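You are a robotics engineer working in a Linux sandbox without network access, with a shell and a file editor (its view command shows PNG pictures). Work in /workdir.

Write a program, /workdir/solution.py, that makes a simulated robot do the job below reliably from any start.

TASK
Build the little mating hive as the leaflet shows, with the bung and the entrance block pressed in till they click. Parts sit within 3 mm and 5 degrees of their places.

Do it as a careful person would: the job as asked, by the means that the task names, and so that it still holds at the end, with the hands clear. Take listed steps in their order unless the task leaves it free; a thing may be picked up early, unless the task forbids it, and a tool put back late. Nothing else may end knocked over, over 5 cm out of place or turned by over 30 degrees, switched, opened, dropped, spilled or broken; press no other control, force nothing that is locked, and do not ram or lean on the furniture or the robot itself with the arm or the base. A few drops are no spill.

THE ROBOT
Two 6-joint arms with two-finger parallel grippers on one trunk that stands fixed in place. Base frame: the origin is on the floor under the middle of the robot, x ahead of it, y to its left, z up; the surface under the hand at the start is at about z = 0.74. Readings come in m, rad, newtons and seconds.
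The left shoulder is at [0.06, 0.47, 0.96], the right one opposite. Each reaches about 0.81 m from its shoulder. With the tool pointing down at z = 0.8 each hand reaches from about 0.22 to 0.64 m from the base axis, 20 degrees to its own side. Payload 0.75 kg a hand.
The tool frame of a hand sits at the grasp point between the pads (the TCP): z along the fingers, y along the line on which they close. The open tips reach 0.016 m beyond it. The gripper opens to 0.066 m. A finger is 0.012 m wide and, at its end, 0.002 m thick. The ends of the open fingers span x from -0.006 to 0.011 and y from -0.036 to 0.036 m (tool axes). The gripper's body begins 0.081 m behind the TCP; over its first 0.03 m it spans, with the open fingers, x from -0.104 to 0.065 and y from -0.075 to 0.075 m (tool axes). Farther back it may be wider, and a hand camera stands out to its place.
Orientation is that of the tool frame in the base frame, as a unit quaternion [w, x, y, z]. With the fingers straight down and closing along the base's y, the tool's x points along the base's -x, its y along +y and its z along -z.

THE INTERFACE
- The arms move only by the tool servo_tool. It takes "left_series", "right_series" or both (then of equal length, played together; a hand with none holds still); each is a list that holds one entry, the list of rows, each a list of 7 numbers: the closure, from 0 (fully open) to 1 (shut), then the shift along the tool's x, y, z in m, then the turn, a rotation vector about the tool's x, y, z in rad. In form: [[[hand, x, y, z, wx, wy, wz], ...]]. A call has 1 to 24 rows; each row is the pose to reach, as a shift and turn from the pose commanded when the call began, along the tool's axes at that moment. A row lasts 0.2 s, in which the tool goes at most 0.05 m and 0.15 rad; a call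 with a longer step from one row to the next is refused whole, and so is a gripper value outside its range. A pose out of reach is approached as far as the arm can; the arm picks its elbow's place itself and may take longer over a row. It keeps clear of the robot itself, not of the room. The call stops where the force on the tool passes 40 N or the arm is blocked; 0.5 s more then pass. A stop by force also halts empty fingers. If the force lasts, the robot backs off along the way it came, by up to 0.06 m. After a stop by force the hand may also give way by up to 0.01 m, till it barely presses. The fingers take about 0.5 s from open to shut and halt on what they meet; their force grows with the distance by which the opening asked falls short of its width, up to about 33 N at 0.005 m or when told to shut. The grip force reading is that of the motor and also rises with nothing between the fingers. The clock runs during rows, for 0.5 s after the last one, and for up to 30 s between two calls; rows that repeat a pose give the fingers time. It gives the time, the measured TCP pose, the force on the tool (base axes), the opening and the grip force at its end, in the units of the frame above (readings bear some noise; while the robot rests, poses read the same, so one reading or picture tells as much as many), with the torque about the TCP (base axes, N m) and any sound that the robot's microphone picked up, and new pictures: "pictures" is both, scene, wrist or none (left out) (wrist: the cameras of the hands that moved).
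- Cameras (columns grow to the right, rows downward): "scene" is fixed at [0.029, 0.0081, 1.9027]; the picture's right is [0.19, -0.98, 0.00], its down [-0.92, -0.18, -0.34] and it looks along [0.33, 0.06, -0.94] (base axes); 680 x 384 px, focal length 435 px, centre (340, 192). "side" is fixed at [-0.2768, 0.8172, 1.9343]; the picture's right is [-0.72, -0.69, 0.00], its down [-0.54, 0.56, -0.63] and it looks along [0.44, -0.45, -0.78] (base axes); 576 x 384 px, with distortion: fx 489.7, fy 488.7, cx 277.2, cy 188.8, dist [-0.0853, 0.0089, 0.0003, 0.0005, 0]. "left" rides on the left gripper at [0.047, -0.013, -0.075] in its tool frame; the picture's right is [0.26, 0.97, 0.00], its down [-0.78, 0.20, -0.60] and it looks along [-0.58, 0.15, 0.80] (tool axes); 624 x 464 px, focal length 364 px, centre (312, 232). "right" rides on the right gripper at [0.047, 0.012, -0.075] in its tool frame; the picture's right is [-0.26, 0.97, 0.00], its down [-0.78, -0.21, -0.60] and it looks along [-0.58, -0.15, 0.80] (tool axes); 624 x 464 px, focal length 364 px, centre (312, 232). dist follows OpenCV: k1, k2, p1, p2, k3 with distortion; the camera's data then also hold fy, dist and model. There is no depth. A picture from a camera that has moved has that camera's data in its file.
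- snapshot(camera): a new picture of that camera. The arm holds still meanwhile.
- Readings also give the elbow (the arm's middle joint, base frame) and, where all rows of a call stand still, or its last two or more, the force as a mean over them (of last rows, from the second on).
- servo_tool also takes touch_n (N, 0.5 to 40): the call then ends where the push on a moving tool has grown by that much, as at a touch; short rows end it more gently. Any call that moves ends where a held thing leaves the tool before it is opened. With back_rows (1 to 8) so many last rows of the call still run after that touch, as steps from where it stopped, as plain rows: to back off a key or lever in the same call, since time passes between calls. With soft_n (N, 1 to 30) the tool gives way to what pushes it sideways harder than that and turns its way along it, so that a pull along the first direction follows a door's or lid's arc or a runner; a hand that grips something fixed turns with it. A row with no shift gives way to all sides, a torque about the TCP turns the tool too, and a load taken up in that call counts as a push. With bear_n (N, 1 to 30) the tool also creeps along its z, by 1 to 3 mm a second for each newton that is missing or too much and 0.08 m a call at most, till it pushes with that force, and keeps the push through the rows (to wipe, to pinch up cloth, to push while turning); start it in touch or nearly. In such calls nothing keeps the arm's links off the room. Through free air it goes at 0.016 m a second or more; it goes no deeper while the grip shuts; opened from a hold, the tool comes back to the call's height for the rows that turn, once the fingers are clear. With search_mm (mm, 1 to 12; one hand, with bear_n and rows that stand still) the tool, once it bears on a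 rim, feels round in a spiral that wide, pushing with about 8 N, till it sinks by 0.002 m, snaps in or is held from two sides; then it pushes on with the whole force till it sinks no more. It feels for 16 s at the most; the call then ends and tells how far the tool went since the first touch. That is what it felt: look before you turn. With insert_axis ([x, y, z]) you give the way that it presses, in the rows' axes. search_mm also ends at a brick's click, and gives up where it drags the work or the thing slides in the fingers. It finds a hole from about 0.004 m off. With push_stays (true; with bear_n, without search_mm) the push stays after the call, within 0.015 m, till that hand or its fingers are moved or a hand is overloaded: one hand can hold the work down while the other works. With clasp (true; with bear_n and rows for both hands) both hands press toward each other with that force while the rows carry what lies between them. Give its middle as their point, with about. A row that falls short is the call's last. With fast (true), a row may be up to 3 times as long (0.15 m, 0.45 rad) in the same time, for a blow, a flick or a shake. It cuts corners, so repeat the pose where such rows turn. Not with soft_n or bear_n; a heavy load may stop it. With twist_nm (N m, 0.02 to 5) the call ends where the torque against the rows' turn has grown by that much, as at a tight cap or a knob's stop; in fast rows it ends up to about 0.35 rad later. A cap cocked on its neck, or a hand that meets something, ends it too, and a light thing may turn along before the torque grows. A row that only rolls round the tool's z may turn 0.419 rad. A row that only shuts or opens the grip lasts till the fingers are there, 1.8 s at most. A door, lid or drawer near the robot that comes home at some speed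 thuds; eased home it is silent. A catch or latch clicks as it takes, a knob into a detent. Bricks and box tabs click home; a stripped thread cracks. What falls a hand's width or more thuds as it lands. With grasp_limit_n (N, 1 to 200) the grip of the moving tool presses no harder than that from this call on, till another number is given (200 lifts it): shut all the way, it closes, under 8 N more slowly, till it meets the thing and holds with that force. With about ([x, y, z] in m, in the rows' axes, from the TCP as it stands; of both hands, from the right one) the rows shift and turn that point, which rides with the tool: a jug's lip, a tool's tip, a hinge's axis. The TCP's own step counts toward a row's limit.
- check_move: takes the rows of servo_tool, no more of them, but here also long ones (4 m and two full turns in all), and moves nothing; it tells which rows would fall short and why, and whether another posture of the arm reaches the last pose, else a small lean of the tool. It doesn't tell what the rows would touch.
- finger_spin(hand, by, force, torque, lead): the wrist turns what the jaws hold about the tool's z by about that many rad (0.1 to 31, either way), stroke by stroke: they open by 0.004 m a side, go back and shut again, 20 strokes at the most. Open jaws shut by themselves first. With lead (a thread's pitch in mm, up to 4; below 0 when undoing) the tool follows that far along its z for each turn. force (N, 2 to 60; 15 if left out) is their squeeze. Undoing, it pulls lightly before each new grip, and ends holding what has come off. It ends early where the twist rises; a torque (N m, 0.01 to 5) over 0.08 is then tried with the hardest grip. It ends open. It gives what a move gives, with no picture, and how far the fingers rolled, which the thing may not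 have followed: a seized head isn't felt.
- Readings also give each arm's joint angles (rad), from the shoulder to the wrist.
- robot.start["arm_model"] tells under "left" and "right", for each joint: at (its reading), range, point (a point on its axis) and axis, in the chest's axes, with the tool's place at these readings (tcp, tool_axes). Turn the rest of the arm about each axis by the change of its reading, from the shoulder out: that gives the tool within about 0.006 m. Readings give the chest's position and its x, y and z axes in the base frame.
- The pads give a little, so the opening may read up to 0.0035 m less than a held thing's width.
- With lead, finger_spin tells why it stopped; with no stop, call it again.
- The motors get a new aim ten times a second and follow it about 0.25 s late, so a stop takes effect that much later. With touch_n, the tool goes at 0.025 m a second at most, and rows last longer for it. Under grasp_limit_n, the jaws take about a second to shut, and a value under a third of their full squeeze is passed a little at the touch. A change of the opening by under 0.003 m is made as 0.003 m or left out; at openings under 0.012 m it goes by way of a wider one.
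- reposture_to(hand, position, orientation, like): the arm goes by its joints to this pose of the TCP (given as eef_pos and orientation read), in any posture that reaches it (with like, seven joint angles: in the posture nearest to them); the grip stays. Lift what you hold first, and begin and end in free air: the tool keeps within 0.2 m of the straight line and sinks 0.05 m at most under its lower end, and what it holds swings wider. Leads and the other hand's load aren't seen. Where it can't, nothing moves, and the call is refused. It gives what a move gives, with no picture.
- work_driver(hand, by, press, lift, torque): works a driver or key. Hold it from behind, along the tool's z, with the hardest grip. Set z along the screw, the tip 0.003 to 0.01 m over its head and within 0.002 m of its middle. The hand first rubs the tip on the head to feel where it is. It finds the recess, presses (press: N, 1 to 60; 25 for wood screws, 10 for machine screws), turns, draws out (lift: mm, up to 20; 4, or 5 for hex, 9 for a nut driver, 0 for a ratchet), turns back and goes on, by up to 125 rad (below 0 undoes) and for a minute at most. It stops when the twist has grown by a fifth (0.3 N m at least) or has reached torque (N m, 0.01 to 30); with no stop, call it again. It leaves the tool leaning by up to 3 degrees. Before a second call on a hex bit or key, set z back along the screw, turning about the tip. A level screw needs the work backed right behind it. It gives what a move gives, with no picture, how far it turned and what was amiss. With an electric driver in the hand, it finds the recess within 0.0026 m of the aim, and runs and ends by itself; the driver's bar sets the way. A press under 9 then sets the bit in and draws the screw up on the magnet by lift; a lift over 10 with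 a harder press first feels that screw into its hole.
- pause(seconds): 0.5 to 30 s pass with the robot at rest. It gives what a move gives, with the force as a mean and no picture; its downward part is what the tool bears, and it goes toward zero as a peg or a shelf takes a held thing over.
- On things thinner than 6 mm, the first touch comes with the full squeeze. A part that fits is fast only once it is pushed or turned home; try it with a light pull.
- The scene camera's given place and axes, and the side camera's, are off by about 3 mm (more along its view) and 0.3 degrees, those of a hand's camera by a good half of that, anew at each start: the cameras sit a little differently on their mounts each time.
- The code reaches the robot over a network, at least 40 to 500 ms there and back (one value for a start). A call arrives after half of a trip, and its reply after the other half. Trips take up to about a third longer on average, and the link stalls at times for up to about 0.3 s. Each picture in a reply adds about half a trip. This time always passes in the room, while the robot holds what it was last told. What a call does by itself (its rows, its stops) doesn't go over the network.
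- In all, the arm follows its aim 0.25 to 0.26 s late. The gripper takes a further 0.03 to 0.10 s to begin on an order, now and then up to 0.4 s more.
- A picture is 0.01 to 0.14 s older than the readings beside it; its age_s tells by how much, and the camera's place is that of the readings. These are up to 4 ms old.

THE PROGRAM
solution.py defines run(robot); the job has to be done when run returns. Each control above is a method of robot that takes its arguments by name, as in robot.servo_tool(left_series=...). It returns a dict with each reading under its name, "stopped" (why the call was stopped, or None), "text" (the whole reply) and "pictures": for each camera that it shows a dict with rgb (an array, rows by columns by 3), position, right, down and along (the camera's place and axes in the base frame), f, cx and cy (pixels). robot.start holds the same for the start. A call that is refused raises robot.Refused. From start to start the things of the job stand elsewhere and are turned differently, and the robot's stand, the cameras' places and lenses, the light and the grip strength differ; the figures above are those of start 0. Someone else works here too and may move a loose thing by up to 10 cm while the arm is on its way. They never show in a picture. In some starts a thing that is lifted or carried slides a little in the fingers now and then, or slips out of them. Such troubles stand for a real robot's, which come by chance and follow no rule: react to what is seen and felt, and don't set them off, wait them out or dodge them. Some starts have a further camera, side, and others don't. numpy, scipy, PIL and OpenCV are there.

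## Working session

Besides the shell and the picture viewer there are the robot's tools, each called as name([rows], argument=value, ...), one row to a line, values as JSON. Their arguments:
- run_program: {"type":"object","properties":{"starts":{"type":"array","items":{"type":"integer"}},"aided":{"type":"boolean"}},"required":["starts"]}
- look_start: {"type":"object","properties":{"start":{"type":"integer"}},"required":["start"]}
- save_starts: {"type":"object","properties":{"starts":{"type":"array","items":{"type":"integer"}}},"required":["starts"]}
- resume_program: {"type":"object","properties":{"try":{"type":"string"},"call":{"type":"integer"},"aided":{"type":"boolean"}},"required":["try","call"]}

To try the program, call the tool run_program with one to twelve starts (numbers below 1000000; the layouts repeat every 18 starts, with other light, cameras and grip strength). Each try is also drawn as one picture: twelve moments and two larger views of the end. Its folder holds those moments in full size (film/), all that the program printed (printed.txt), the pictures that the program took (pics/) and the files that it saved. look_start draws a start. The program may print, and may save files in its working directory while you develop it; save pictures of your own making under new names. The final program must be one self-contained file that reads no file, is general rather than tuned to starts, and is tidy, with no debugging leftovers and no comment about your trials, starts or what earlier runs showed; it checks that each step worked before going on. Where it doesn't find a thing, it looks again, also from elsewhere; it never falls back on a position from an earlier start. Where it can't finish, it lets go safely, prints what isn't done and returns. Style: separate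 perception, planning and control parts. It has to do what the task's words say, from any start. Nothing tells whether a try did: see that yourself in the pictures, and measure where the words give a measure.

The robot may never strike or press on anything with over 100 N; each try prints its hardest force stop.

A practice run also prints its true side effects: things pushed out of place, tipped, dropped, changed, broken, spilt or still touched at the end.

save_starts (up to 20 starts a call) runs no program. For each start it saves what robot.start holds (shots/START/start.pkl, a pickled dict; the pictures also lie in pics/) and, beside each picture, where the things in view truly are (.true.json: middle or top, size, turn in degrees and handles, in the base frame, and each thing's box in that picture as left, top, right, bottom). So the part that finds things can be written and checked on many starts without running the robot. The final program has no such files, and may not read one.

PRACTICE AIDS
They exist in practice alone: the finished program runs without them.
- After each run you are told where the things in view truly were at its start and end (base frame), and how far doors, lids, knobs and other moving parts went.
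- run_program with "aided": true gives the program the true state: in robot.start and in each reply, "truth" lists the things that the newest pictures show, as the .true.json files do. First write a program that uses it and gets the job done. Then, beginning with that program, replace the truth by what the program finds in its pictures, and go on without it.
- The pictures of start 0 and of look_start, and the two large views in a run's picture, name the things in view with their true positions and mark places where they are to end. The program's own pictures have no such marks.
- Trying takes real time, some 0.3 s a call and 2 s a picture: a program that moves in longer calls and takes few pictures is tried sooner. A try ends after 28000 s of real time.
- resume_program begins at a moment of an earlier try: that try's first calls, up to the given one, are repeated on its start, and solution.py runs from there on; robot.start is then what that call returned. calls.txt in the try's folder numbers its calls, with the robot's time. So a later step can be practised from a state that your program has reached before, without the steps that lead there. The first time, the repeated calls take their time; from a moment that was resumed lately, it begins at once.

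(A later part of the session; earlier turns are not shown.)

```bash
cd /workdir; cat dev/src/10_geometry.py dev/src/20_models.py
```

```text
"""Builds the little mating hive with two soft arms and their cameras.

The hive floor is drawn to a station near the left arm, which fits every part
in the leaflet's order. The right arm hands it what it cannot reach, watches
each fit from the side and backs the hive while the entrance block is pressed.

Parts of this file: geometry, models, perception, planning, control, the job.
Lengths are metres, except in the shape tables, which are millimetres.
"""
import functools
import heapq
import itertools

import cv2
import numpy as np
from scipy.spatial.transform import Rotation


# ============================================================ geometry

def pose(rotation=None, position=(0, 0, 0)):
    """A 4x4 pose, or a stack of them."""
    rotation = np.eye(3) if rotation is None else np.asarray(rotation)
    position = np.asarray(position, float)
    out = np.zeros(np.broadcast_shapes(rotation.shape[:-2], position.shape[:-1]) + (4, 4))
    out[..., :3, :3], out[..., :3, 3], out[..., 3, 3] = rotation, position, 1
    return out


def turn(axis, angle):
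    """The pose that turns about x, y or z (axis 0, 1 or 2)."""
    i, j = (axis + 1) % 3, (axis + 2) % 3
    out = np.zeros(np.shape(angle) + (4, 4))
    out[..., axis, axis] = out[..., 3, 3] = 1
    out[..., i, i] = out[..., j, j] = np.cos(angle)
    out[..., j, i] = np.sin(angle)
    out[..., i, j] = -np.sin(angle)
    return out


def shift(x=0.0, y=0.0, z=0.0):
    return pose(None, np.stack(np.broadcast_arrays(x, y, z), -1))


def mm(x=0.0, y=0.0, z=0.0):
    return shift(x / 1000, y / 1000, z / 1000)


def inverse(T):
    back = np.swapaxes(T[..., :3, :3], -1, -2)
    return pose(back, -(back @ T[..., :3, 3:])[..., 0])


def apply(T, points):
    return np.asarray(points) @ np.swapaxes(T[..., :3, :3], -1, -2) + T[..., None, :3, 3]


def from_vector(v):
    """The pose given by a shift and a rotation vector."""
    return pose(Rotation.from_rotvec(v[3:]).as_matrix(), v[:3])


def to_vector(T):
    return np.r_[T[:3, 3], Rotation.from_matrix(T[:3, :3]).as_rotvec()]


def difference(goal, now):
    """The shift and rotation vector, in base axes, from one pose to another."""
    return to_vector(pose(goal[:3, :3] @ now[:3, :3].T, goal[:3, 3] - now[:3, 3]))


def blend(start, end, share):
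    step = difference(end, start) * share
    return pose(from_vector(step)[:3, :3] @ start[:3, :3], start[:3, 3] + step[:3])


def line(start, end, step=0.01):
    """Poses from start to end, the start left out."""
    way = difference(end, start)
    count = int(max(np.linalg.norm(way[:3]), 0.15 * np.linalg.norm(way[3:])) / step) + 1
    return np.array([blend(start, end, (k + 1) / count) for k in range(count)])


def adjoint(T):
    """Carries a small motion given in the frame T into T's parent frame."""
    out = np.zeros((6, 6))
    out[:3, :3] = out[3:, 3:] = T[:3, :3]
    out[:3, 3:] = np.cross(T[:3, 3], T[:3, :3].T).T
    return out


def yaw_of(T):
    return np.arctan2(T[..., 1, 0], T[..., 0, 0])


def wrap(angle):
    return (angle + np.pi) % (2 * np.pi) - np.pi


def on_table(x, y, yaw):
    return shift(x, y, TABLE) @ turn(2, yaw)


# ============================================================ models

TABLE = 0.74
HANDS = ('left', 'right')
DOWN = np.diag([-1.0, 1.0, -1.0, 1.0])


class Shape:
    """A part made of boxes and round pieces, with the edges a camera can see.

    boxes: (x0, x1, y0, y1, z0, z1, material); material None cuts away.
    rounds: (radius, z0, z1) about the z axis.  rings: (x, radius, z) edges.
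    bulk: coarser boxes for collision tests, if the boxes are too many.
    spots: (x, y, z, material) colours seen from above, besides those of the boxes' tops.
    """

    PIECE = 12

    def __init__(self, boxes=(), rounds=(), rings=(), bulk=None, spots=(), upright_edges=True):
        spans = np.sort(np.array([b[:6] for b in boxes], float).reshape(-1, 3, 2))
        edges = self._box_edges(spans, [b[6] for b in boxes]) if boxes else []
        edges = [e for e in edges if upright_edges or e[0, 2] == e[1, 2]]
        pieces, owners = [], []
        for number, (a, b) in enumerate(edges):
            cuts = np.linspace(a, b, int(np.ceil(np.linalg.norm(b - a) / self.PIECE)) + 1)
            pieces += zip(cuts[:-1], cuts[1:])
            owners += [number] * (len(cuts) - 1)
        for number, (x, radius, z) in enumerate(rings):
            for k, a in enumerate(np.arange(16) * np.pi / 8):
                middle = np.array([x + radius * np.cos(a), radius * np.sin(a), z])
                half = np.array([-np.sin(a), np.cos(a), 0]) * radius * 0.15
                pieces.append((middle - half, middle + half))
                owners.append(len(edges) + 4 * number + k // 4)
        self.pieces, self.owners = np.array(pieces) / 1000, np.array(owners)
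        self.solids = spans[[b[6] is not None for b in boxes]] / 1000
        self.rounds = np.array(rounds, float).reshape(-1, 3) / 1000
        self.bulk = self.solids if bulk is None else np.sort(np.reshape(bulk, (-1, 3, 2))) / 1000
        self.bounds = np.stack([self.bulk[..., 0].min(0), self.bulk[..., 1].max(0)], -1)
        self.skin = skin(self.bulk)
        spots = list(spots)
        for (xs, ys, zs), box in zip(spans, boxes):
            across = [np.linspace(*s, 2 * int(np.ptp(s) ** 0.5 / 4 + 1) + 1)[1::2] for s in (xs, ys)]
            spots += [(x, y, zs[1], box[6]) for x, y in itertools.product(*across) if box[6]]
        self.spots, self.materials = np.array([s[:3] for s in spots]) / 1000, [s[3] for s in spots]

    @staticmethod
    def _box_edges(spans, materials):
        """Edges of the union of the boxes, and seams between materials."""
        grid = [np.unique(spans[:, a]) for a in range(3)]
        names = [None] + sorted({m for m in materials if m})
        cells = np.zeros([len(g) + 1 for g in grid], int)
        for span, material in zip(spans, materials):
            where = tuple(slice(*(np.searchsorted(grid[a], span[a]) + 1)) for a in range(3))
            cells[where] = names.index(material)
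        edges = []
        for axis in range(3):
            u, v = [k for k in range(3) if k != axis]
            c = cells.transpose(u, v, axis)
            a, b, d, e = c[:-1, :-1], c[1:, :-1], c[1:, 1:], c[:-1, 1:]
            flat = ((a == b) & (d == e)) | ((a == e) & (b == d))
            kind = (~flat & (a * b * d * e == 0)) * (1 + a + 8 * b + 64 * d + 512 * e)
            for i, j in zip(*np.nonzero(kind.any(2))):
                breaks = np.nonzero(np.diff(kind[i, j]))[0]
                for k0, k1 in zip(breaks[:-1], breaks[1:]):
                    if kind[i, j, k0 + 1]:
                        edge = np.zeros((2, 3))
                        edge[:, u], edge[:, v] = grid[u][i], grid[v][j]
                        edge[:, axis] = grid[axis][[k0, k1]]
                        edges.append(edge)
        return edges


def skin(boxes, step=0.024):
    """Points spread over the faces of some boxes."""
    points = []
    for box in boxes:
        axes = [np.linspace(low, high, int((high - low) / step) + 2) for low, high in box]
        grid = np.stack(np.meshgrid(*axes), -1).reshape(-1, 3)
        points.append(grid[((grid == box[:, 0]) | (grid == box[:, 1])).any(1)])
    return np.concatenate(points)


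CORNERS = list(itertools.product((-1, 1), (-1, 1)))


def floor_shape():
    base = [(-125, 125, -78, 78, 0, 15, 'pine'), (-55, 55, -108, -78, 0, 14, 'yellow')]
    post = [(99, 120.1, 51.7, 72.9), (94, 99, 64.9, 72.9), (112.1, 120.1, 46.8, 51.7),
            (94, 101.9, 46.8, 51.7), (94, 99, 51.7, 54.7)]
    posts = [(i * a, i * b, j * c, j * d, 15, 140, 'beech')
             for i, j in CORNERS for a, b, c, d in post]
    bulk = [b[:6] for b in base] + [(i * 94, i * 120, j * 47, j * 73, 15, 140) for i, j in CORNERS]
    return Shape(base + posts, bulk=bulk)


def long_wall_shape(inward, paint, cuts=()):
    y0, y1 = inward * 4.5, inward * 12.5
    teeth = [(-92, -87), (-69.3, -53.9), (-36.3, -20.9), (-3.3, 12.3), (29.8, 40.2), (53.9, 59)]
    boxes = [(-98, 98, -4.5, 4.5, 0, 100, paint), (-92, 59, y0, y1, 72, 84, 'beech')]
    boxes += [(a, b, y0, y1, 84, 89.7, 'beech') for a, b in teeth]
    return Shape(boxes + list(cuts), bulk=[boxes[0][:6], (-92, 59, y0, y1, 72, 90)])


def rack_shape():
    rails = [(-121, 121, y + s * 5.5, y + s * 14.7, 8, 22, 'grey')
             for y in (-56, 0, 56) for s in (-1, 1)]
    return Shape([(-122, 122, -74, 74, 0, 8, 'grey')] + rails, bulk=[(-122, 122, -74, 74, 0, 22)])


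def holder_shape():
    rails = [(-118, 118, s * 47, s * 58, 85, 96, 'grey') for s in (-1, 1)]
    legs = [(i * 107, i * 118, j * 47, j * 58, 6, 85, 'grey') for i, j in CORNERS]
    return Shape([(-118, 118, -58, 58, 0, 6, 'grey')] + rails + legs)


def frame_shape():
    top = (-8, 8, -54, 54, -14, 0, 'beech')
    bars = [(-8, 8, s * 37, s * 44, -90, -14, 'beech') for s in (-1, 1)]
    bars += [(-8, 8, -44, 44, -90, -83, 'beech'), (-1.5, 1.5, -37, 37, -83, -14, 'wax')]
    return Shape([top] + bars, bulk=[top[:6], (-8, 8, -44, 44, -90, -14)])


SHAPES = {
    'floor': floor_shape(),
    'rack': rack_shape(),
    'holder': holder_shape(),
    'back wall': long_wall_shape(-1, 'blue'),
    'front wall': long_wall_shape(1, 'yellow'),
    'end wall': Shape([(-51, 51, -4.5, 4.5, 0, 100, 'white')]),
    'block': Shape([(-24, 24, -16, 0, 0, 16, 'red'), (-19.7, 19.7, 0, 9, 4, 12.2, 'pine')]),
    'feeder': Shape([(-20, 20, -44, 44, 0, 80, 'green'), (-17.7, 17.7, -41.7, 41.7, 30, 80, None),
                     (-17, 17, -3, 3, 30, 96, 'green')], upright_edges=False,
                    spots=[(15 * i, 39 * j, z, 'green') for i, j in CORNERS for z in (0, 80)]),
    'excluder': Shape([(-6, 6, -54, 54, -14, 0, 'white'), (-2, 2, -46, 46, -97, -14, 'steel')]),
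    'frame': frame_shape(),
    'crown': Shape([(-111, 111, -45.5, 45.5, 0, 8, 'pine'), (-92.5, 92.5, -64, 64, 0, 8, 'pine'),
                    (-38.5, 38.5, -8.6, 8.6, 8, 22, 'beech')],
                   rings=[(78, 12.4, 8)], spots=[(78, 0, 8, 'shade')]),
    'bung': Shape(rounds=[(15.6, 7.6, 19.4), (13.6, 19.4, 21.4), (11.8, 0, 7.6)],
                  rings=[(0, 13.8, 21.5), (0, 15.75, 19.5), (0, 15.75, 7.5)],
                  bulk=[(-14, 14, -14, 14, 0, 21.5)],
                  spots=[(6 * i, 6 * j, 21.5, 'brown') for i, j in CORNERS]),
    'roof': Shape([(-128.5, 128.5, -81.5, 81.5, 0, 28.7, 'red'),
                   (-109.5, 109.5, -9.4, 9.4, 28.7, 46, 'red')]),
}

# The leaflet's steps: name, shape, and place on the floor (x to the right, y to the back).
QUARTER = turn(2, np.pi / 2)
LEAFLET = [
    ('back wall', 'back wall', mm(0, 59.8, 15)),
    ('left wall', 'end wall', mm(-107, 0, 15) @ QUARTER),
    ('right wall', 'end wall', mm(107, 0, 15) @ QUARTER),
    ('front wall', 'front wall', mm(0, -59.8, 15)),
    ('block', 'block', mm(0, -64.3, 15)),
    ('feeder', 'feeder', mm(78.5, 0, 15)),
    ('excluder', 'excluder', mm(47, 0, 113)),
    ('frame 1', 'frame', mm(-78, 0, 113)),
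    ('frame 2', 'frame', mm(-45, 0, 113)),
    ('frame 3', 'frame', mm(-12, 0, 113)),
    ('frame 4', 'frame', mm(21, 0, 113)),
    ('crown', 'crown', mm(0, 0, 115)),
    ('bung', 'bung', mm(78, 0, 115.5)),
    ('roof', 'roof', mm(0, 0, 120)),
]
PLACES = {name: place for name, _, place in LEAFLET}

# The slots of the two stands in which parts are delivered.
SLOTS = {
    'back wall': ('rack', mm(0, 56, 8)),
    'front wall': ('rack', mm(0, 0, 8)),
    'left wall': ('rack', mm(-68, -56, 8)),
    'right wall': ('rack', mm(68, -56, 8)),
    'excluder': ('holder', mm(94, 0, 110)),
    'frame 1': ('holder', mm(47, 0, 110)),
    'frame 2': ('holder', mm(0, 0, 110)),
    'frame 3': ('holder', mm(-47, 0, 110)),
    'frame 4': ('holder', mm(-94, 0, 110)),
}

# The gripper in its tool frame: a finger is a stack of (z0, z1, x0, x1, thickness).
FULL_OPENING = 0.066
FINGER = np.array([(6, 16, -4, 9, 5), (-4, 6, -9, 12, 8), (-16, -4, -14, 16, 13),
                   (-30, -16, -21, 23, 19), (-52, -30, -30, 31, 25), (-76, -52, -23, 23, 25)]) / 1000
HAND_BOXES = np.array([(-26, 26, -76, 76, -102, -76), (44, 68, -26, 26, -90, -62),
                       (-108, -45, -30, 30, -138, -93), (-45, 45, -26, 26, -135, -84),
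                       (-32, 32, -32, 32, -200, -135)]).reshape(-1, 3, 2) / 1000


def gripper_boxes(opening):
    fingers = [[(x0, x1), sorted((s * opening / 2, s * (opening / 2 + thickness))), (z0, z1)]
               for s in (-1, 1) for z0, z1, x0, x1, thickness in FINGER]
    return np.concatenate([fingers, HAND_BOXES])


class Kinematics:
    """Forward and inverse kinematics of one arm, for single poses or stacks."""

    UPPER, FORE, HAND = (0.0596, 0.3), 0.3, 0.1997
    LOW = np.array([-2.9, -1.7, 0.3, -2.85, 0.05, -2.85])
    HIGH = np.array([2.9, 1.15, 2.95, 2.85, 2.1, 2.85])

    def __init__(self, hand):
        self.sign = -1 if hand == 'left' else 1
        self.shoulder = np.array([0.06, -0.47 * self.sign, 0.96])

    def frames(self, q):
        """The frames of the six joints and of the tool."""
        q = np.moveaxis(np.asarray(q, float), -1, 0)
        links = [turn(2, self.sign * q[0]), turn(1, q[1]),
                 shift(self.UPPER[0], 0, self.UPPER[1]) @ turn(1, q[2]), turn(2, self.sign * q[3]),
                 shift(z=self.FORE) @ turn(1, q[4]), turn(2, self.sign * q[5]), shift(z=self.HAND)]
        return list(itertools.accumulate(links, np.matmul, initial=shift(*self.shoulder)))[1:]

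    def forward(self, q):
        return self.frames(q)[-1]

    def jacobian(self, q, at=None):
        """The motion of a point on the hand, the TCP if left out, for each joint."""
        frames = self.frames(q)
        at = frames[-1][:3, 3] if at is None else at
        axes = [f[:3, k] * (self.sign if k == 2 else 1) for f, k in zip(frames, (2, 1, 1, 2, 1, 2))]
        return np.array([np.r_[np.cross(a, at - f[:3, 3]), a] for a, f in zip(axes, frames)]).T

    def inverse(self, T):
        """Joint angles for tool poses; NaN where the arm doesn't reach."""
        x, y, z = np.moveaxis(T[..., :3, 3] - self.HAND * T[..., :3, 2] - self.shoulder, -1, 0)
        upper, bend = np.hypot(*self.UPPER), np.arctan2(*self.UPPER)
        cosine = (x * x + y * y + z * z - upper ** 2 - self.FORE ** 2) / (2 * upper * self.FORE)
        elbow = np.arccos(np.clip(cosine, -1, 1))
        lift = np.arctan2(np.hypot(x, y), z) - np.arctan2(self.FORE * np.sin(elbow),
                                                          upper + self.FORE * np.cos(elbow))
        waist = np.arctan2(y, x)
        M = np.swapaxes(turn(2, waist) @ turn(1, lift + elbow), -1, -2) @ T
        q = np.stack([self.sign * waist, lift - bend, elbow + bend,
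                      self.sign * np.arctan2(M[..., 1, 2], M[..., 0, 2]),
                      np.arccos(np.clip(M[..., 2, 2], -1, 1)),
                      self.sign * np.arctan2(M[..., 2, 1], -M[..., 2, 0])], -1)
        return np.where(((q > self.LOW) & (q < self.HIGH)).all(-1, keepdims=True), q, np.nan)
```

```bash
cd /workdir; cat dev/src/30_perception.py
```

```text
# ============================================================ perception

class Thing:
    """A part or stand. It rests on the table (parent None), on a thing, or in a hand."""

    def __init__(self, name, kind, states):
        self.name, self.kind, self.shape, self.states = name, kind, SHAPES[kind], states
        self.parent = self.local = None


class Hand:
    """An arm as the cameras know it.

    Its true joint angles are the readings plus a lasting offset and a part
    that drifts with the posture; its camera sits slightly off its mount.
    """

    def __init__(self, name, offset, drift, mount):
        self.name, self.kin = name, Kinematics(name)
        self.offset, self.drift, self.mount = offset, drift, mount
        self.q = self.q_seen = self.camera = None
        self.opening = FULL_OPENING


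class Picture:
    def __init__(self, data, hand=None):
        self.hand, self.rgb, self.focal = hand, data['rgb'], data['f']
        axes = Rotation.from_matrix(np.array([data['right'], data['down'], data['along']]).T)
        self.given = pose(axes.as_matrix(), data['position'])
        self.centre = np.array([data['cx'], data['cy']]) - 0.5
        self.size = np.array(self.rgb.shape[1::-1])
        image = cv2.GaussianBlur(self.rgb.astype('f4'), (0, 0), 0.6)
        self.image = 2 * image - image.mean(2, keepdims=True)

    def project(self, camera, points):
        seen = apply(inverse(camera), points)
        return seen[..., :2] / np.maximum(seen[..., 2:], 1e-3) * self.focal + self.centre, seen

    def edge_peaks(self, pixels, halves, reach, count):
        """The strongest edges across each piece of outline: normals, distances, strengths."""
        normals = halves[:, ::-1] * [-1, 1] / np.linalg.norm(halves, axis=1)[:, None]
        steps = np.arange(-reach - 1.5, reach + 1.6, 0.5)
        grid = (pixels[:, None, None] + np.linspace(-1, 1, 5)[:, None, None] * halves[:, None, None]
                + steps[:, None] * normals[:, None, None]).reshape(-1, len(steps), 2).astype('f4')
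        strips = cv2.remap(self.image, grid, None, cv2.INTER_CUBIC, borderMode=cv2.BORDER_REPLICATE)
        strips = strips.reshape(len(pixels), 5, len(steps), 3)
        slopes = strips[:, :, 2:] - strips[:, :, :-2]
        slope = np.linalg.norm(slopes.mean(1), axis=2)
        level = slope / (np.linalg.norm(slopes, axis=3).mean(1) + 1e-3)
        before, here, after = slope[:, :-2], slope[:, 1:-1], slope[:, 2:]
        strength = (here > before) * (here >= after) * here ** 2 / (here ** 2 + 25) * level[:, 1:-1] ** 4
        where = steps[2:-2] + 0.25 * (before - after) / np.minimum(before - 2 * here + after, -1e-6)
        best = np.argsort(-strength * (1 - 0.5 * np.abs(steps[2:-2]) / reach), axis=1)[:, :count]
        return normals, np.take_along_axis(where, best, 1), np.take_along_axis(strength, best, 1)


def crosses_boxes(eye, rays, boxes):
    """For each ray from the eye: does it pass through one of the boxes before its end?"""
    t = (boxes - eye[:, None])[None] / np.where(np.abs(rays) < 1e-9, 1e-9, rays)[:, None, :, None]
    enter = np.minimum(t[..., 0], t[..., 1]).max(2)
    leave = np.maximum(t[..., 0], t[..., 1]).min(2)
    return ((enter < leave) & (enter < 1) & (leave > 0)).any(1)


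def crosses_rounds(eye, rays, rounds):
    hit = np.zeros(len(rays), bool)
    a, b = (rays[:, :2] ** 2).sum(1), rays[:, :2] @ eye[:2]
    for radius, *heights in rounds:
        root = np.sqrt(np.maximum(b * b - a * (eye[:2] @ eye[:2] - radius ** 2), 0))
        t = np.sort((heights - eye[2]) / (rays[:, 2:] + 1e-9))
        enter = np.maximum((-b - root) / a, t[:, 0])
        hit |= (enter < np.minimum((root - b) / a, t[:, 1])) & (enter < 1)
    return hit


class World:
    """One Kalman filter over the poses of all things and the errors of both arms."""

    OFFSET = np.array([0.02, 0.015, 0.02, 0.035, 0.025, 0.04])
    DRIFT = np.array([0.002, 0.003, 0.004, 0.004, 0.005, 0.004])
    MOUNT = np.array([0.0015, 0.0015, 0.002, 0.003, 0.003, 0.003])
    ACCEPT = 0.7

    def __init__(self):
        blocks = (slice(k, k + 6) for k in itertools.count(0, 6))
        kinds = [(k, k) for k in ('floor', 'rack', 'holder')] + [step[:2] for step in LEAFLET]
        self.things = {name: Thing(name, kind, next(blocks)) for name, kind in kinds}
        self.hands = {name: Hand(name, *itertools.islice(blocks, 3)) for name in HANDS}
        self.x = np.zeros(next(blocks).start)
        self.P = np.zeros((len(self.x), len(self.x)))
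        self.random = np.random.default_rng(0)
        self.keep_out, self.front_edge, self.left_edge = [], None, None
        for hand in self.hands.values():
            for states, spread in ((hand.offset, self.OFFSET), (hand.drift, self.DRIFT),
                                   (hand.mount, self.MOUNT)):
                self.P[states, states] = np.diag(spread ** 2)

    def __getitem__(self, name):
        return self.things[name]

    def other(self, hand):
        return self.hands[HANDS[1 - HANDS.index(hand.name)]]

    def known(self):
        return [thing for thing in self.things.values() if thing.local is not None]

    def lying(self):
        return [thing for thing in self.known() if thing.parent is None]

    def riders(self, body):
        """Everything that rests on a thing or is held in a hand."""
        near = [thing for thing in self.known() if thing.parent is body]
        return near + [rider for thing in near for rider in self.riders(thing)]

    def correction(self, hand, x=None):
        x = self.x if x is None else x
        return x[hand.offset] + x[hand.drift]

    def joints(self, hand, x=None):
        return hand.q + self.correction(hand, x)

    def pose(self, body, x=None):
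        x = self.x if x is None else x
        if body is None:
            return np.eye(4)
        if isinstance(body, Hand):
            return body.kin.forward(self.joints(body, x))
        return self.pose(body.parent, x) @ body.local @ from_vector(x[body.states])

    def relative(self, body, frame):
        return inverse(self.pose(frame)) @ self.pose(body)

    def camera(self, picture, x=None):
        x, hand = self.x if x is None else x, picture.hand
        if hand is None:
            return picture.given
        return self.pose(hand, x) @ hand.camera @ from_vector(x[hand.mount])

    def put(self, thing, parent, local, spread, about=np.eye(4)):
        """Starts afresh on a thing's pose; the spread is meant in its frame `about`."""
        thing.parent, thing.local = parent, local
        self.x[thing.states] = self.P[thing.states] = self.P[:, thing.states] = 0
        self.doubt(thing, spread, about)

    def doubt(self, thing, spread, about=np.eye(4)):
        root = adjoint(about) * spread
        self.P[thing.states, thing.states] += root @ root.T

    def age(self, hand):
        """Lets the drifting part of an arm's error change with the way it has gone."""
        if hand.q_seen is not None:
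            keep = np.exp(-np.linalg.norm(hand.q - hand.q_seen) / 2)
            self.x[hand.drift] *= keep
            self.P[hand.drift] *= keep
            self.P[:, hand.drift] *= keep
            self.P[hand.drift, hand.drift] += np.diag((1 - keep ** 2) * self.DRIFT ** 2 + 0.0004 ** 2)
        hand.q_seen = hand.q

    def _motion(self, body, x):
        """How each state moves a body: a 6 x N matrix of small motions in the base frame."""
        if isinstance(body, Thing):
            motion = self._motion(body.parent, x)
            motion[:, body.states] = adjoint(self.pose(body, x))
            return motion
        motion = np.zeros((6, len(x)))
        if body is not None:
            jacobian = body.kin.jacobian(self.joints(body, x), np.zeros(3))
            motion[:, body.offset] = motion[:, body.drift] = jacobian
        return motion

    def hidden(self, eye, points, x):
        hidden = np.zeros(len(points), bool)
        for body in self.known() + list(self.hands.values()):
            back = inverse(self.pose(body, x))
            start = apply(back, [eye])[0]
            rays = apply(back, points) - start
            if isinstance(body, Hand):
                boxes = gripper_boxes(body.opening) + np.array([0.002, 0.0005, 0.002])[:, None] * [-1, 1]
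                boxes = boxes[((start < boxes[..., 0]) | (start > boxes[..., 1])).any(1)]
                hidden |= crosses_boxes(start, rays, boxes)
                continue
            near = ~hidden & crosses_boxes(start, rays, body.shape.bounds[None] + [-0.002, 0.002])
            if near.any():
                hidden[near] = (crosses_boxes(start, rays[near], body.shape.solids + [8e-5, -8e-5])
                                | crosses_rounds(start, rays[near], body.shape.rounds))
        return hidden

    def outline(self, thing, picture, x):
        """The visible pieces of a thing's edges: middles, half lengths, and their edges' numbers."""
        camera = self.camera(picture, x)
        ends = apply(self.pose(thing, x), thing.shape.pieces)
        pixels, seen = picture.project(camera, ends)
        length = np.linalg.norm(pixels[:, 1] - pixels[:, 0], axis=1) * (seen[..., 2].min(1) > 0.02)
        counts = np.clip(np.round(length / 14), length > 2.5, 6).astype(int)
        piece = np.repeat(np.arange(len(ends)), counts)
        share = (np.arange(len(piece)) - (np.cumsum(counts) - counts)[piece] + 0.5) / counts[piece]
        along = ends[piece, 1] - ends[piece, 0]
        middles, halves = ends[piece, 0] + along * share[:, None], along * 0.35 / counts[piece, None]
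        pixels = picture.project(camera, middles)[0]
        keep = ((pixels > 4) & (pixels < picture.size - 5)).all(1)
        if keep.any():
            tips = np.concatenate([(middles + halves)[keep], (middles - halves)[keep]])
            keep[keep] = ~self.hidden(camera[:3, 3], tips, x).reshape(2, -1).any(0)
        return middles[keep], halves[keep], thing.shape.owners[piece[keep]]

    def _measure(self, things, pictures, x, reach, count):
        """Edges found near the outlines at the state x, and how the states move the outlines."""
        rows = []
        for picture in pictures:
            camera = self.camera(picture, x)
            own = self._motion(picture.hand, x)
            if picture.hand:
                own[:, picture.hand.mount] = adjoint(camera)
            for number, thing in enumerate(things):
                middles, halves, owners = self.outline(thing, picture, x)
                if not len(middles):
                    continue
                pixels, seen = picture.project(camera, middles)
                tangents = picture.project(camera, middles + halves)[0] - pixels
                normals, where, strength = picture.edge_peaks(pixels, tangents, reach, count)
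                pull = np.c_[normals, -(normals * seen[:, :2]).sum(1) / seen[:, 2]]
                pull = pull * picture.focal / seen[:, 2:] @ camera[:3, :3].T
                slopes = np.c_[pull, np.cross(middles, pull)] @ (self._motion(thing, x) - own)
                weight = 1 / (1 + np.bincount(owners)[owners] / 6)
                rows.append((slopes, where, strength, weight, np.full(len(middles), number)))
        return [np.concatenate(column) for column in zip(*rows)]

    def fit(self, things, pictures):
        """Fits the things' edges to the pictures and returns the share of them that match, or 0.

        Many guesses drawn from the filter's doubt are improved side by side; the filter
        takes up the best one if it matches well, and if the first thing alone does too.
        """
        self.report = 'unseen'
        values, vectors = np.linalg.eigh(self.P)
        root = vectors[:, values > 1e-13] * np.sqrt(values[values > 1e-13])
        z = np.zeros(root.shape[1])
        reach = 4
        for stage in range(5):
            data = self._measure(things, pictures, self.x + root @ z, reach, 2 + reach // 4)
            if not data or len(data[0]) < 10:
                return 0.0
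            slopes, where, strength, weight, number = data
            slopes = slopes @ root
            if stage == 0:
                doubt = np.percentile(np.linalg.norm(slopes, axis=1), 75)
                reach = int(np.clip(2.5 * doubt + 4, 4, 45))
                if reach > 6:
                    continue
            gains, basis = np.linalg.eigh(slopes.T @ (slopes * weight[:, None]))
            basis = basis[:, gains > 0.02][:, -24:]
            guesses = (z @ basis)[None]
            if stage < 2 and reach > 4:
                drawn = self.random.normal(size=(4 * reach, basis.shape[1]))
                guesses = np.r_[guesses, drawn]
            best, information, hits = settle(slopes @ basis, where + (slopes @ z)[:, None], strength,
                                              weight, guesses, min(reach / 4, 4))
            moved = np.percentile(np.abs(slopes @ (basis @ best - z)), 90)
            z, reach = basis @ best, 8 if moved > 4 else 4
            if moved < 0.5:
                break
        first = weight * (number == 0)
        match = min(hits @ weight / weight.sum(), hits @ first / (first.sum() + 0.5) + 0.05)
        self.report = f'{match:.2f} chi {best @ best:.0f}/{len(best)} ' + ' '.join(
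            f'{(hits * weight)[number == k].sum() / weight[number == k].sum():.2f}x{(number == k).sum()}' for k in np.unique(number))
        if match < self.ACCEPT or best @ best > 25 + 3 * len(best):
            return 0.0
        spread = root @ basis
        self.x = self.x + root @ z
        self.P = self.P - spread @ (np.eye(len(best)) - np.linalg.inv(information)) @ spread.T
        return match

    def search(self, things, pictures, parent, guesses, spread, about=np.eye(4)):
        """Tries the first of the things at several poses and keeps the best fit, if there is one."""
        thing = things[0]
        start = best = 0.0, self.x, self.P, thing.parent, thing.local
        for local in guesses:
            self.x, self.P = start[1].copy(), start[2].copy()
            self.put(thing, parent, local, spread, about)
            match = self.fit(things, pictures)
            if match > best[0]:
                best = match, self.x, self.P, parent, local
            if match > 0.88:
                break
        match, self.x, self.P, thing.parent, thing.local = best
        return match

    def spread(self, body, frame, point=np.eye(4)):
        """How unsure the pose of a frame on one body is against another, in that frame's axes."""
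        motion = adjoint(inverse(self.pose(body) @ point)) @ (self._motion(body, self.x) - self._motion(frame, self.x))
        return np.sqrt(np.abs(np.diag(motion @ self.P @ motion.T)))


def settle(slopes, where, strength, weight, guesses, blur, noise=0.35):
    """Draws each guess toward the edges near it, ever more narrowly, and keeps the best.

    The guesses are in units of their prior spread. Returns the best one, its
    information matrix, and how well it lays each piece of outline on an edge.
    """
    unit = np.eye(slopes.shape[1])
    outer = (slopes[:, :, None] * slopes[:, None]).reshape(len(slopes), -1)
    for width in np.r_[np.geomspace(max(blur, 1), 0.5, 7), 0.5, 0.5]:
        near = strength * np.exp(-0.5 * ((where - (guesses @ slopes.T)[..., None]) / width) ** 2)
        total = near.sum(2)
        share = weight / (total + 0.15) / max(noise, 0.7 * width) ** 2
        score = np.log1p(total / 0.15) @ weight - 0.5 * (guesses ** 2).sum(1)
        information = ((total * share) @ outer).reshape(-1, *unit.shape) + unit
        pull = ((near * where).sum(2) * share) @ slopes
        order = np.argsort(-score)[:max(1, int(0.7 * len(score)))]
        guesses = np.linalg.solve(information[order], pull[order, :, None])[..., 0]
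    best = order[0]
    return guesses[0], information[best], np.minimum(2 * total[best], 1)
```

```bash
cd /workdir; cat dev/src/35_survey.py dev/src/40_planning.py
```

```text
# Each material's red, green and blue as a multiple of the table's.
COLOURS = {'pine': (1.18, 1.21, 1.17), 'beech': (1.41, 1.47, 1.5), 'yellow': (1.27, 1.38, 0.89),
           'red': (0.99, 0.68, 0.77), 'green': (0.34, 0.67, 0.53), 'blue': (0.79, 1.14, 1.51),
           'white': (1.44, 1.74, 2.08), 'brown': (0.69, 0.66, 0.76), 'shade': (0.77, 0.77, 0.8),
           'grey': (1.09, 1.16, 1.24)}


def tones(rgb):
    """Brightness, redness and yellowness on a log scale."""
    axes = np.array([(1 / 3, 1 / 3, 1 / 3), (3, -3, 0), (0, 3, -3)], 'f4')
    return np.log(np.minimum(rgb, 255, dtype='f4') + 10) @ axes.T


class Template:
    """What shows of a thing and its riders from above: spots of colour and level edges."""

    def __init__(self, world, thing):
        group = [(thing.shape, np.eye(4))]
        group += [(rider.shape, world.relative(rider, thing)) for rider in world.riders(thing)]

        def shows(points, covers):
            clear, eye = np.ones(len(points), bool), np.array([0, 0, 50.0])
            for shape, at in covers:
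                clear &= ~crosses_boxes(eye, apply(inverse(at), points) - eye, shape.solids + [5e-4, -5e-4])
            return clear

        spots = np.concatenate([apply(at, shape.spots) for shape, at in group])
        materials = np.concatenate([shape.materials for shape, _ in group])
        keep = shows(spots, group[1:]) & np.isin(materials, list(COLOURS))
        self.spots, self.materials = spots[keep], materials[keep]
        kinds, index, counts = np.unique(self.materials, return_inverse=True, return_counts=True)
        self.weights = 1 / counts[index] / len(kinds)

        ends = np.concatenate([apply(at, shape.pieces) for shape, at in group])
        middles, along = ends.mean(1), ends[:, 1] - ends[:, 0]
        on_top = np.abs(middles[:, 2:] - self.spots[:, 2]).min(1) < 0.003
        lengths = np.cumsum(np.hypot(*along.T[:2]) * on_top * shows(middles, group))
        chosen = np.searchsorted(lengths, (np.arange(96) + 0.5) / 96 * lengths[-1])
        self.edges, self.headings = middles[chosen], np.arctan2(*along[chosen].T[1::-1])
        self.radius = np.hypot(*self.edges.T[:2]).max()


class Survey:
    """A picture laid out over the table's plan, to find things wherever they lie."""

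    CELL, BORDER = 0.003, 56
    ZONE = np.array([(0.2, 0.74), (-0.46, 0.68)])

    def __init__(self, picture, camera):
        self.picture, self.camera = picture, camera
        self.xs, self.ys = (np.arange(low / self.CELL - self.BORDER, high / self.CELL + self.BORDER) * self.CELL
                            for low, high in self.ZONE)
        self.inner = (slice(self.BORDER, -self.BORDER),) * 2
        self.image = picture.rgb.astype('f4')
        coarser = self.CELL * picture.focal / (camera[2, 3] - TABLE)
        if coarser > 1.5:
            self.image = cv2.GaussianBlur(self.image, (0, 0), 0.4 * coarser)
        self.maps = {}
        colours, seen = self._layer(0.0)
        middle = (slice(self.BORDER + 40, -self.BORDER - 10), slice(self.BORDER + 30, -self.BORDER - 20))
        self.table = np.median(colours[middle][seen[middle]] if seen[middle].any() else colours[0], axis=0)

    def _layer(self, height):
        grid = np.stack(np.broadcast_arrays(self.xs[:, None], self.ys, TABLE + height), -1)
        pixels = self.picture.project(self.camera, grid)[0].astype('f4')
        seen = ((pixels > 1) & (pixels < self.picture.size - 2)).all(-1)
        return cv2.remap(self.image, np.clip(pixels, -9, 9999), None, cv2.INTER_LINEAR), seen

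    def _map(self, height, material=None):
        """How like a material each cell is; with none, its edge's doubled heading as a complex number."""
        key = round(height / 0.004), material
        if key not in self.maps:
            colours, seen = self._layer(0.004 * key[0])
            colours = tones(colours)
            if material:
                colour = tones((self.table + 10) * COLOURS[material] - 10)
                spread = 0.3 * ((colour - tones(self.table)) ** 2).sum() + 0.02
                values = np.exp(-((colours - colour) ** 2).sum(-1) / spread)
            else:
                gx, gy = (cv2.Sobel(colours, -1, *order, scale=1 / 4) for order in ((0, 1), (1, 0)))
                values = ((gy - 1j * gx) ** 2).sum(-1) / ((gx ** 2 + gy ** 2).sum(-1) + 0.025)
            self.maps[key] = values * seen
        return self.maps[key]

    def table_edges(self, near, left):
        """The table's front x and left y, looking outward from those that it is known to reach."""
        colours, seen = self._layer(0.0)
        unlike = np.linalg.norm(tones(colours) - tones(self.table), axis=2) + ~seen
        i, j = np.searchsorted(self.xs, near), np.searchsorted(self.ys, left)
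        edges = []
        for lines in (unlike[i::-1, self.BORDER + 20:j], unlike[i:i + 70, j:].T):
            off = np.percentile(lines, 35, axis=1) > 0.24
            edges.append(self.CELL * max(np.argmax(np.r_[off[:-2] & off[1:-1] & off[2:], True]) - 2, 0))
        return near - edges[0], left + edges[1]

    def find(self, template, allowed):
        """The best score and pose for a template, its origin where `allowed(points)` says it may be."""
        rows, columns = len(self.xs) - 2 * self.BORDER, len(self.ys) - 2 * self.BORDER
        places = np.stack(np.broadcast_arrays(self.xs[:, None], self.ys, TABLE), -1)[self.inner]
        barred = np.where(allowed(places), 0, -9).astype('f4')
        spots = [self._map(z, m) * np.float32(0.5 * w)
                 for z, m, w in zip(template.spots[:, 2], template.materials, template.weights)]
        edges = [self._map(z) for z in template.edges[:, 2]]
        best = (-np.inf, None)
        for yaw in np.linspace(-np.pi, np.pi, int(max(1200 * template.radius, 48)), endpoint=False):
            cells = [np.round(apply(turn(2, yaw), points)[:, :2] / self.CELL).astype(int) + self.BORDER
                     for points in (template.spots, template.edges)]
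            score = barred.copy()
            for values, (i, j) in zip(spots, cells[0]):
                score += values[i:i + rows, j:j + columns]
            a, b = np.nonzero(score > max(0.6 * score.max(), best[0] - 0.5))
            score = score[a, b]
            for values, (i, j), heading in zip(edges, cells[1], template.headings):
                score += 0.5 / len(edges) * (values[a + i, b + j] * np.exp(-2j * (heading + yaw))).real
            if len(score) and score.max() > best[0]:
                best = score.max(), on_table(*places[a, b][score.argmax(), :2], yaw)
        return best


# ============================================================ planning

class Trouble(Exception):
    """A step didn't go as planned; it may be tried again."""


PARKED = np.array([-0.9, -0.6, 2.2, 0.0, 1.5, 0.0])
READY = np.array([0.1, -0.75, 2.1, 0.0, 1.6, 0.0])
ROBOT_BOXES = np.array([[(-0.5, 0.194), (-0.7, 0.7), (0.795, 0.835)],
                        [(-0.2, 0.07), (-0.07, 0.07), (0.0, 2.0)]])


def box_distance(points, boxes):
    """The distance from each point to the nearest box, below zero inside one."""
    beyond = np.abs(points[..., None, :] - boxes.mean(2)) - np.diff(boxes)[..., 0] / 2
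    outside = np.sqrt((np.maximum(beyond, 0) ** 2).sum(-1))
    return (outside + np.minimum(beyond.max(-1), 0)).min(-1)


class Room:
    """What one arm has to keep clear of."""

    FAR = 0.05

    def __init__(self, world, hand, skip=(), opening=None, held=None, other_arm=True):
        self.kin = hand.kin
        riders = world.riders(hand)
        if held is None:
            held = [(thing, world.relative(thing, hand)) for thing in riders]
        self.points = np.concatenate([skin(gripper_boxes(hand.opening if opening is None else opening))]
                                     + [apply(at, thing.shape.skin) for thing, at in held])
        self.obstacles = [(np.eye(4), ROBOT_BOXES)] + [(np.eye(4), box[None]) for box in world.keep_out]
        for thing in world.known():
            if thing not in riders and thing not in skip:
                self.add(thing, world.pose(thing))
        if other_arm:
            other = world.other(hand)
            self.add_arm(other, world.joints(other), other.opening)

    def add(self, thing, at):
        self.obstacles.append((inverse(at), thing.shape.bulk))

    def add_arm(self, hand, q, opening):
        frames = hand.kin.frames(q)
        link = np.array([[(-0.045, 0.045), (-0.05, 0.05), (-0.03, 0.33)]])
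        self.obstacles += [(inverse(frames[1]), link + [[(0, 0.05), (0, 0), (0, 0)]]),
                           (inverse(frames[3]), link), (inverse(frames[6]), gripper_boxes(opening))]

    def clearance(self, q):
        """The gap to the nearest obstacle for each posture, FAR at the most."""
        frames = self.kin.frames(np.atleast_2d(q))
        forearm = apply(frames[3], [(0, 0, z) for z in np.linspace(0, 0.3, 7)])
        points = np.concatenate([apply(frames[6], self.points), forearm], 1)
        girth = np.r_[np.zeros(len(self.points)), np.full(7, 0.05)]
        gaps = np.minimum(points[..., 2] - TABLE - girth, self.FAR)
        cloud = np.array(list(itertools.product(*zip(points.min((0, 1)), points.max((0, 1))))))
        for back, boxes in self.obstacles:
            low, high, corners = boxes[..., 0].min(0), boxes[..., 1].max(0), apply(back, cloud)
            if (corners.min(0) > high + 2 * self.FAR).any() or (corners.max(0) < low - 2 * self.FAR).any():
                continue
            local = apply(back, points)
            reach = (self.FAR + girth)[:, None]
            i, j = np.nonzero(((local > low - reach) & (local < high + reach)).all(-1))
            gaps[i, j] = np.minimum(gaps[i, j], box_distance(local[i, j], boxes) - girth[j])
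        return gaps.min(1)

    def tool_clearance(self, tools):
        """The gap for each tool pose; none at all where the arm doesn't reach."""
        q = self.kin.inverse(tools)
        gaps, reached = np.full(q.shape[:-1], -1.0), ~np.isnan(q[..., 0])
        if reached.any():
            gaps[reached] = self.clearance(q[reached])
        return gaps

    def route(self, start, goal, random):
        """A clear way between two postures, as a list of postures."""
        ends = self.clearance([start, goal])
        raised = [np.clip(q + np.array([0, -1, 0.4, 0, 0.6, 0]) * back, self.kin.LOW, self.kin.HIGH)
                  for q in (start, goal) for back in (0.2, 0.45, 0.8)]
        lifted = [self.kin.inverse(shift(z=z) @ self.kin.forward(q))
                  for q in (start, goal) for z in (0.04, 0.1)]
        nodes = [start, goal] + raised + [q for q in lifted if not np.isnan(q[0])]
        for margin in (0.03, 0.02, 0.012):
            way = self._search(np.array(nodes), ends, margin)
            if way:
                return way
            share = random.uniform(-0.1, 1.1, (12, 6))
            nodes += list(np.clip(raised[1] + share * (raised[4] - raised[1]) + random.normal(0, 0.25, (12, 6)),
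                                  self.kin.LOW + 0.2, self.kin.HIGH - 0.05))
        raise Trouble('no clear way for the arm')

    def _search(self, nodes, ends, margin):
        """A* over straight joint moves. Close to its ends a way may be as tight as they are."""
        nodes = nodes[np.r_[True, True, self.clearance(nodes[2:]) > min(margin, ends.min())]]
        lengths = np.linalg.norm((nodes[:, None] - nodes) * JOINT_REACH, axis=2) + 0.03
        queue, done = [(0.0, 0.0, [0])], set()
        while queue:
            _, cost, way = heapq.heappop(queue)
            last = way[-1]
            if last in done:
                continue
            if len(way) > 1:
                q = np.linspace(nodes[way[-2]], nodes[last], int(lengths[way[-2], last] / 0.02) + 3)
                away = np.linalg.norm((q[:, None] - nodes[:2]) * JOINT_REACH, axis=2)
                needed = np.minimum(margin, (ends - 0.003 + 0.15 * away).min(1))
                if any((self.clearance(q[k::3]) < needed[k::3]).any() for k in range(3)):
                    continue
            if last == 1:
                return list(nodes[way[1:]])
            done.add(last)
            for k in set(range(len(nodes))) - done:
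                total = cost + lengths[last, k]
                heapq.heappush(queue, (total + lengths[k, 1], total, way + [k]))
        return None


JOINT_REACH = np.array([0.5, 0.5, 0.4, 0.25, 0.25, 0.12])


def strain(q):
    """How awkward a posture is: a stretched elbow, a straight wrist, a joint near its end."""
    cost = (6 * np.maximum(1.25 - q[..., 2], 0) ** 2 + 40 * np.maximum(0.8 - q[..., 2], 0) ** 2
            + 30 * np.maximum(0.45 - q[..., 4], 0) ** 2 + 30 * np.maximum(q[..., 4] - 1.9, 0) ** 2
            + 30 * np.maximum(q[..., 2] - 2.7, 0) ** 2 + 30 * np.maximum(np.abs(q[..., 5]) - 2.6, 0) ** 2
            + np.maximum(np.abs(q[..., 3]) - 1.3, 0) ** 2)
    return np.where(np.isnan(cost), np.inf, cost)
```

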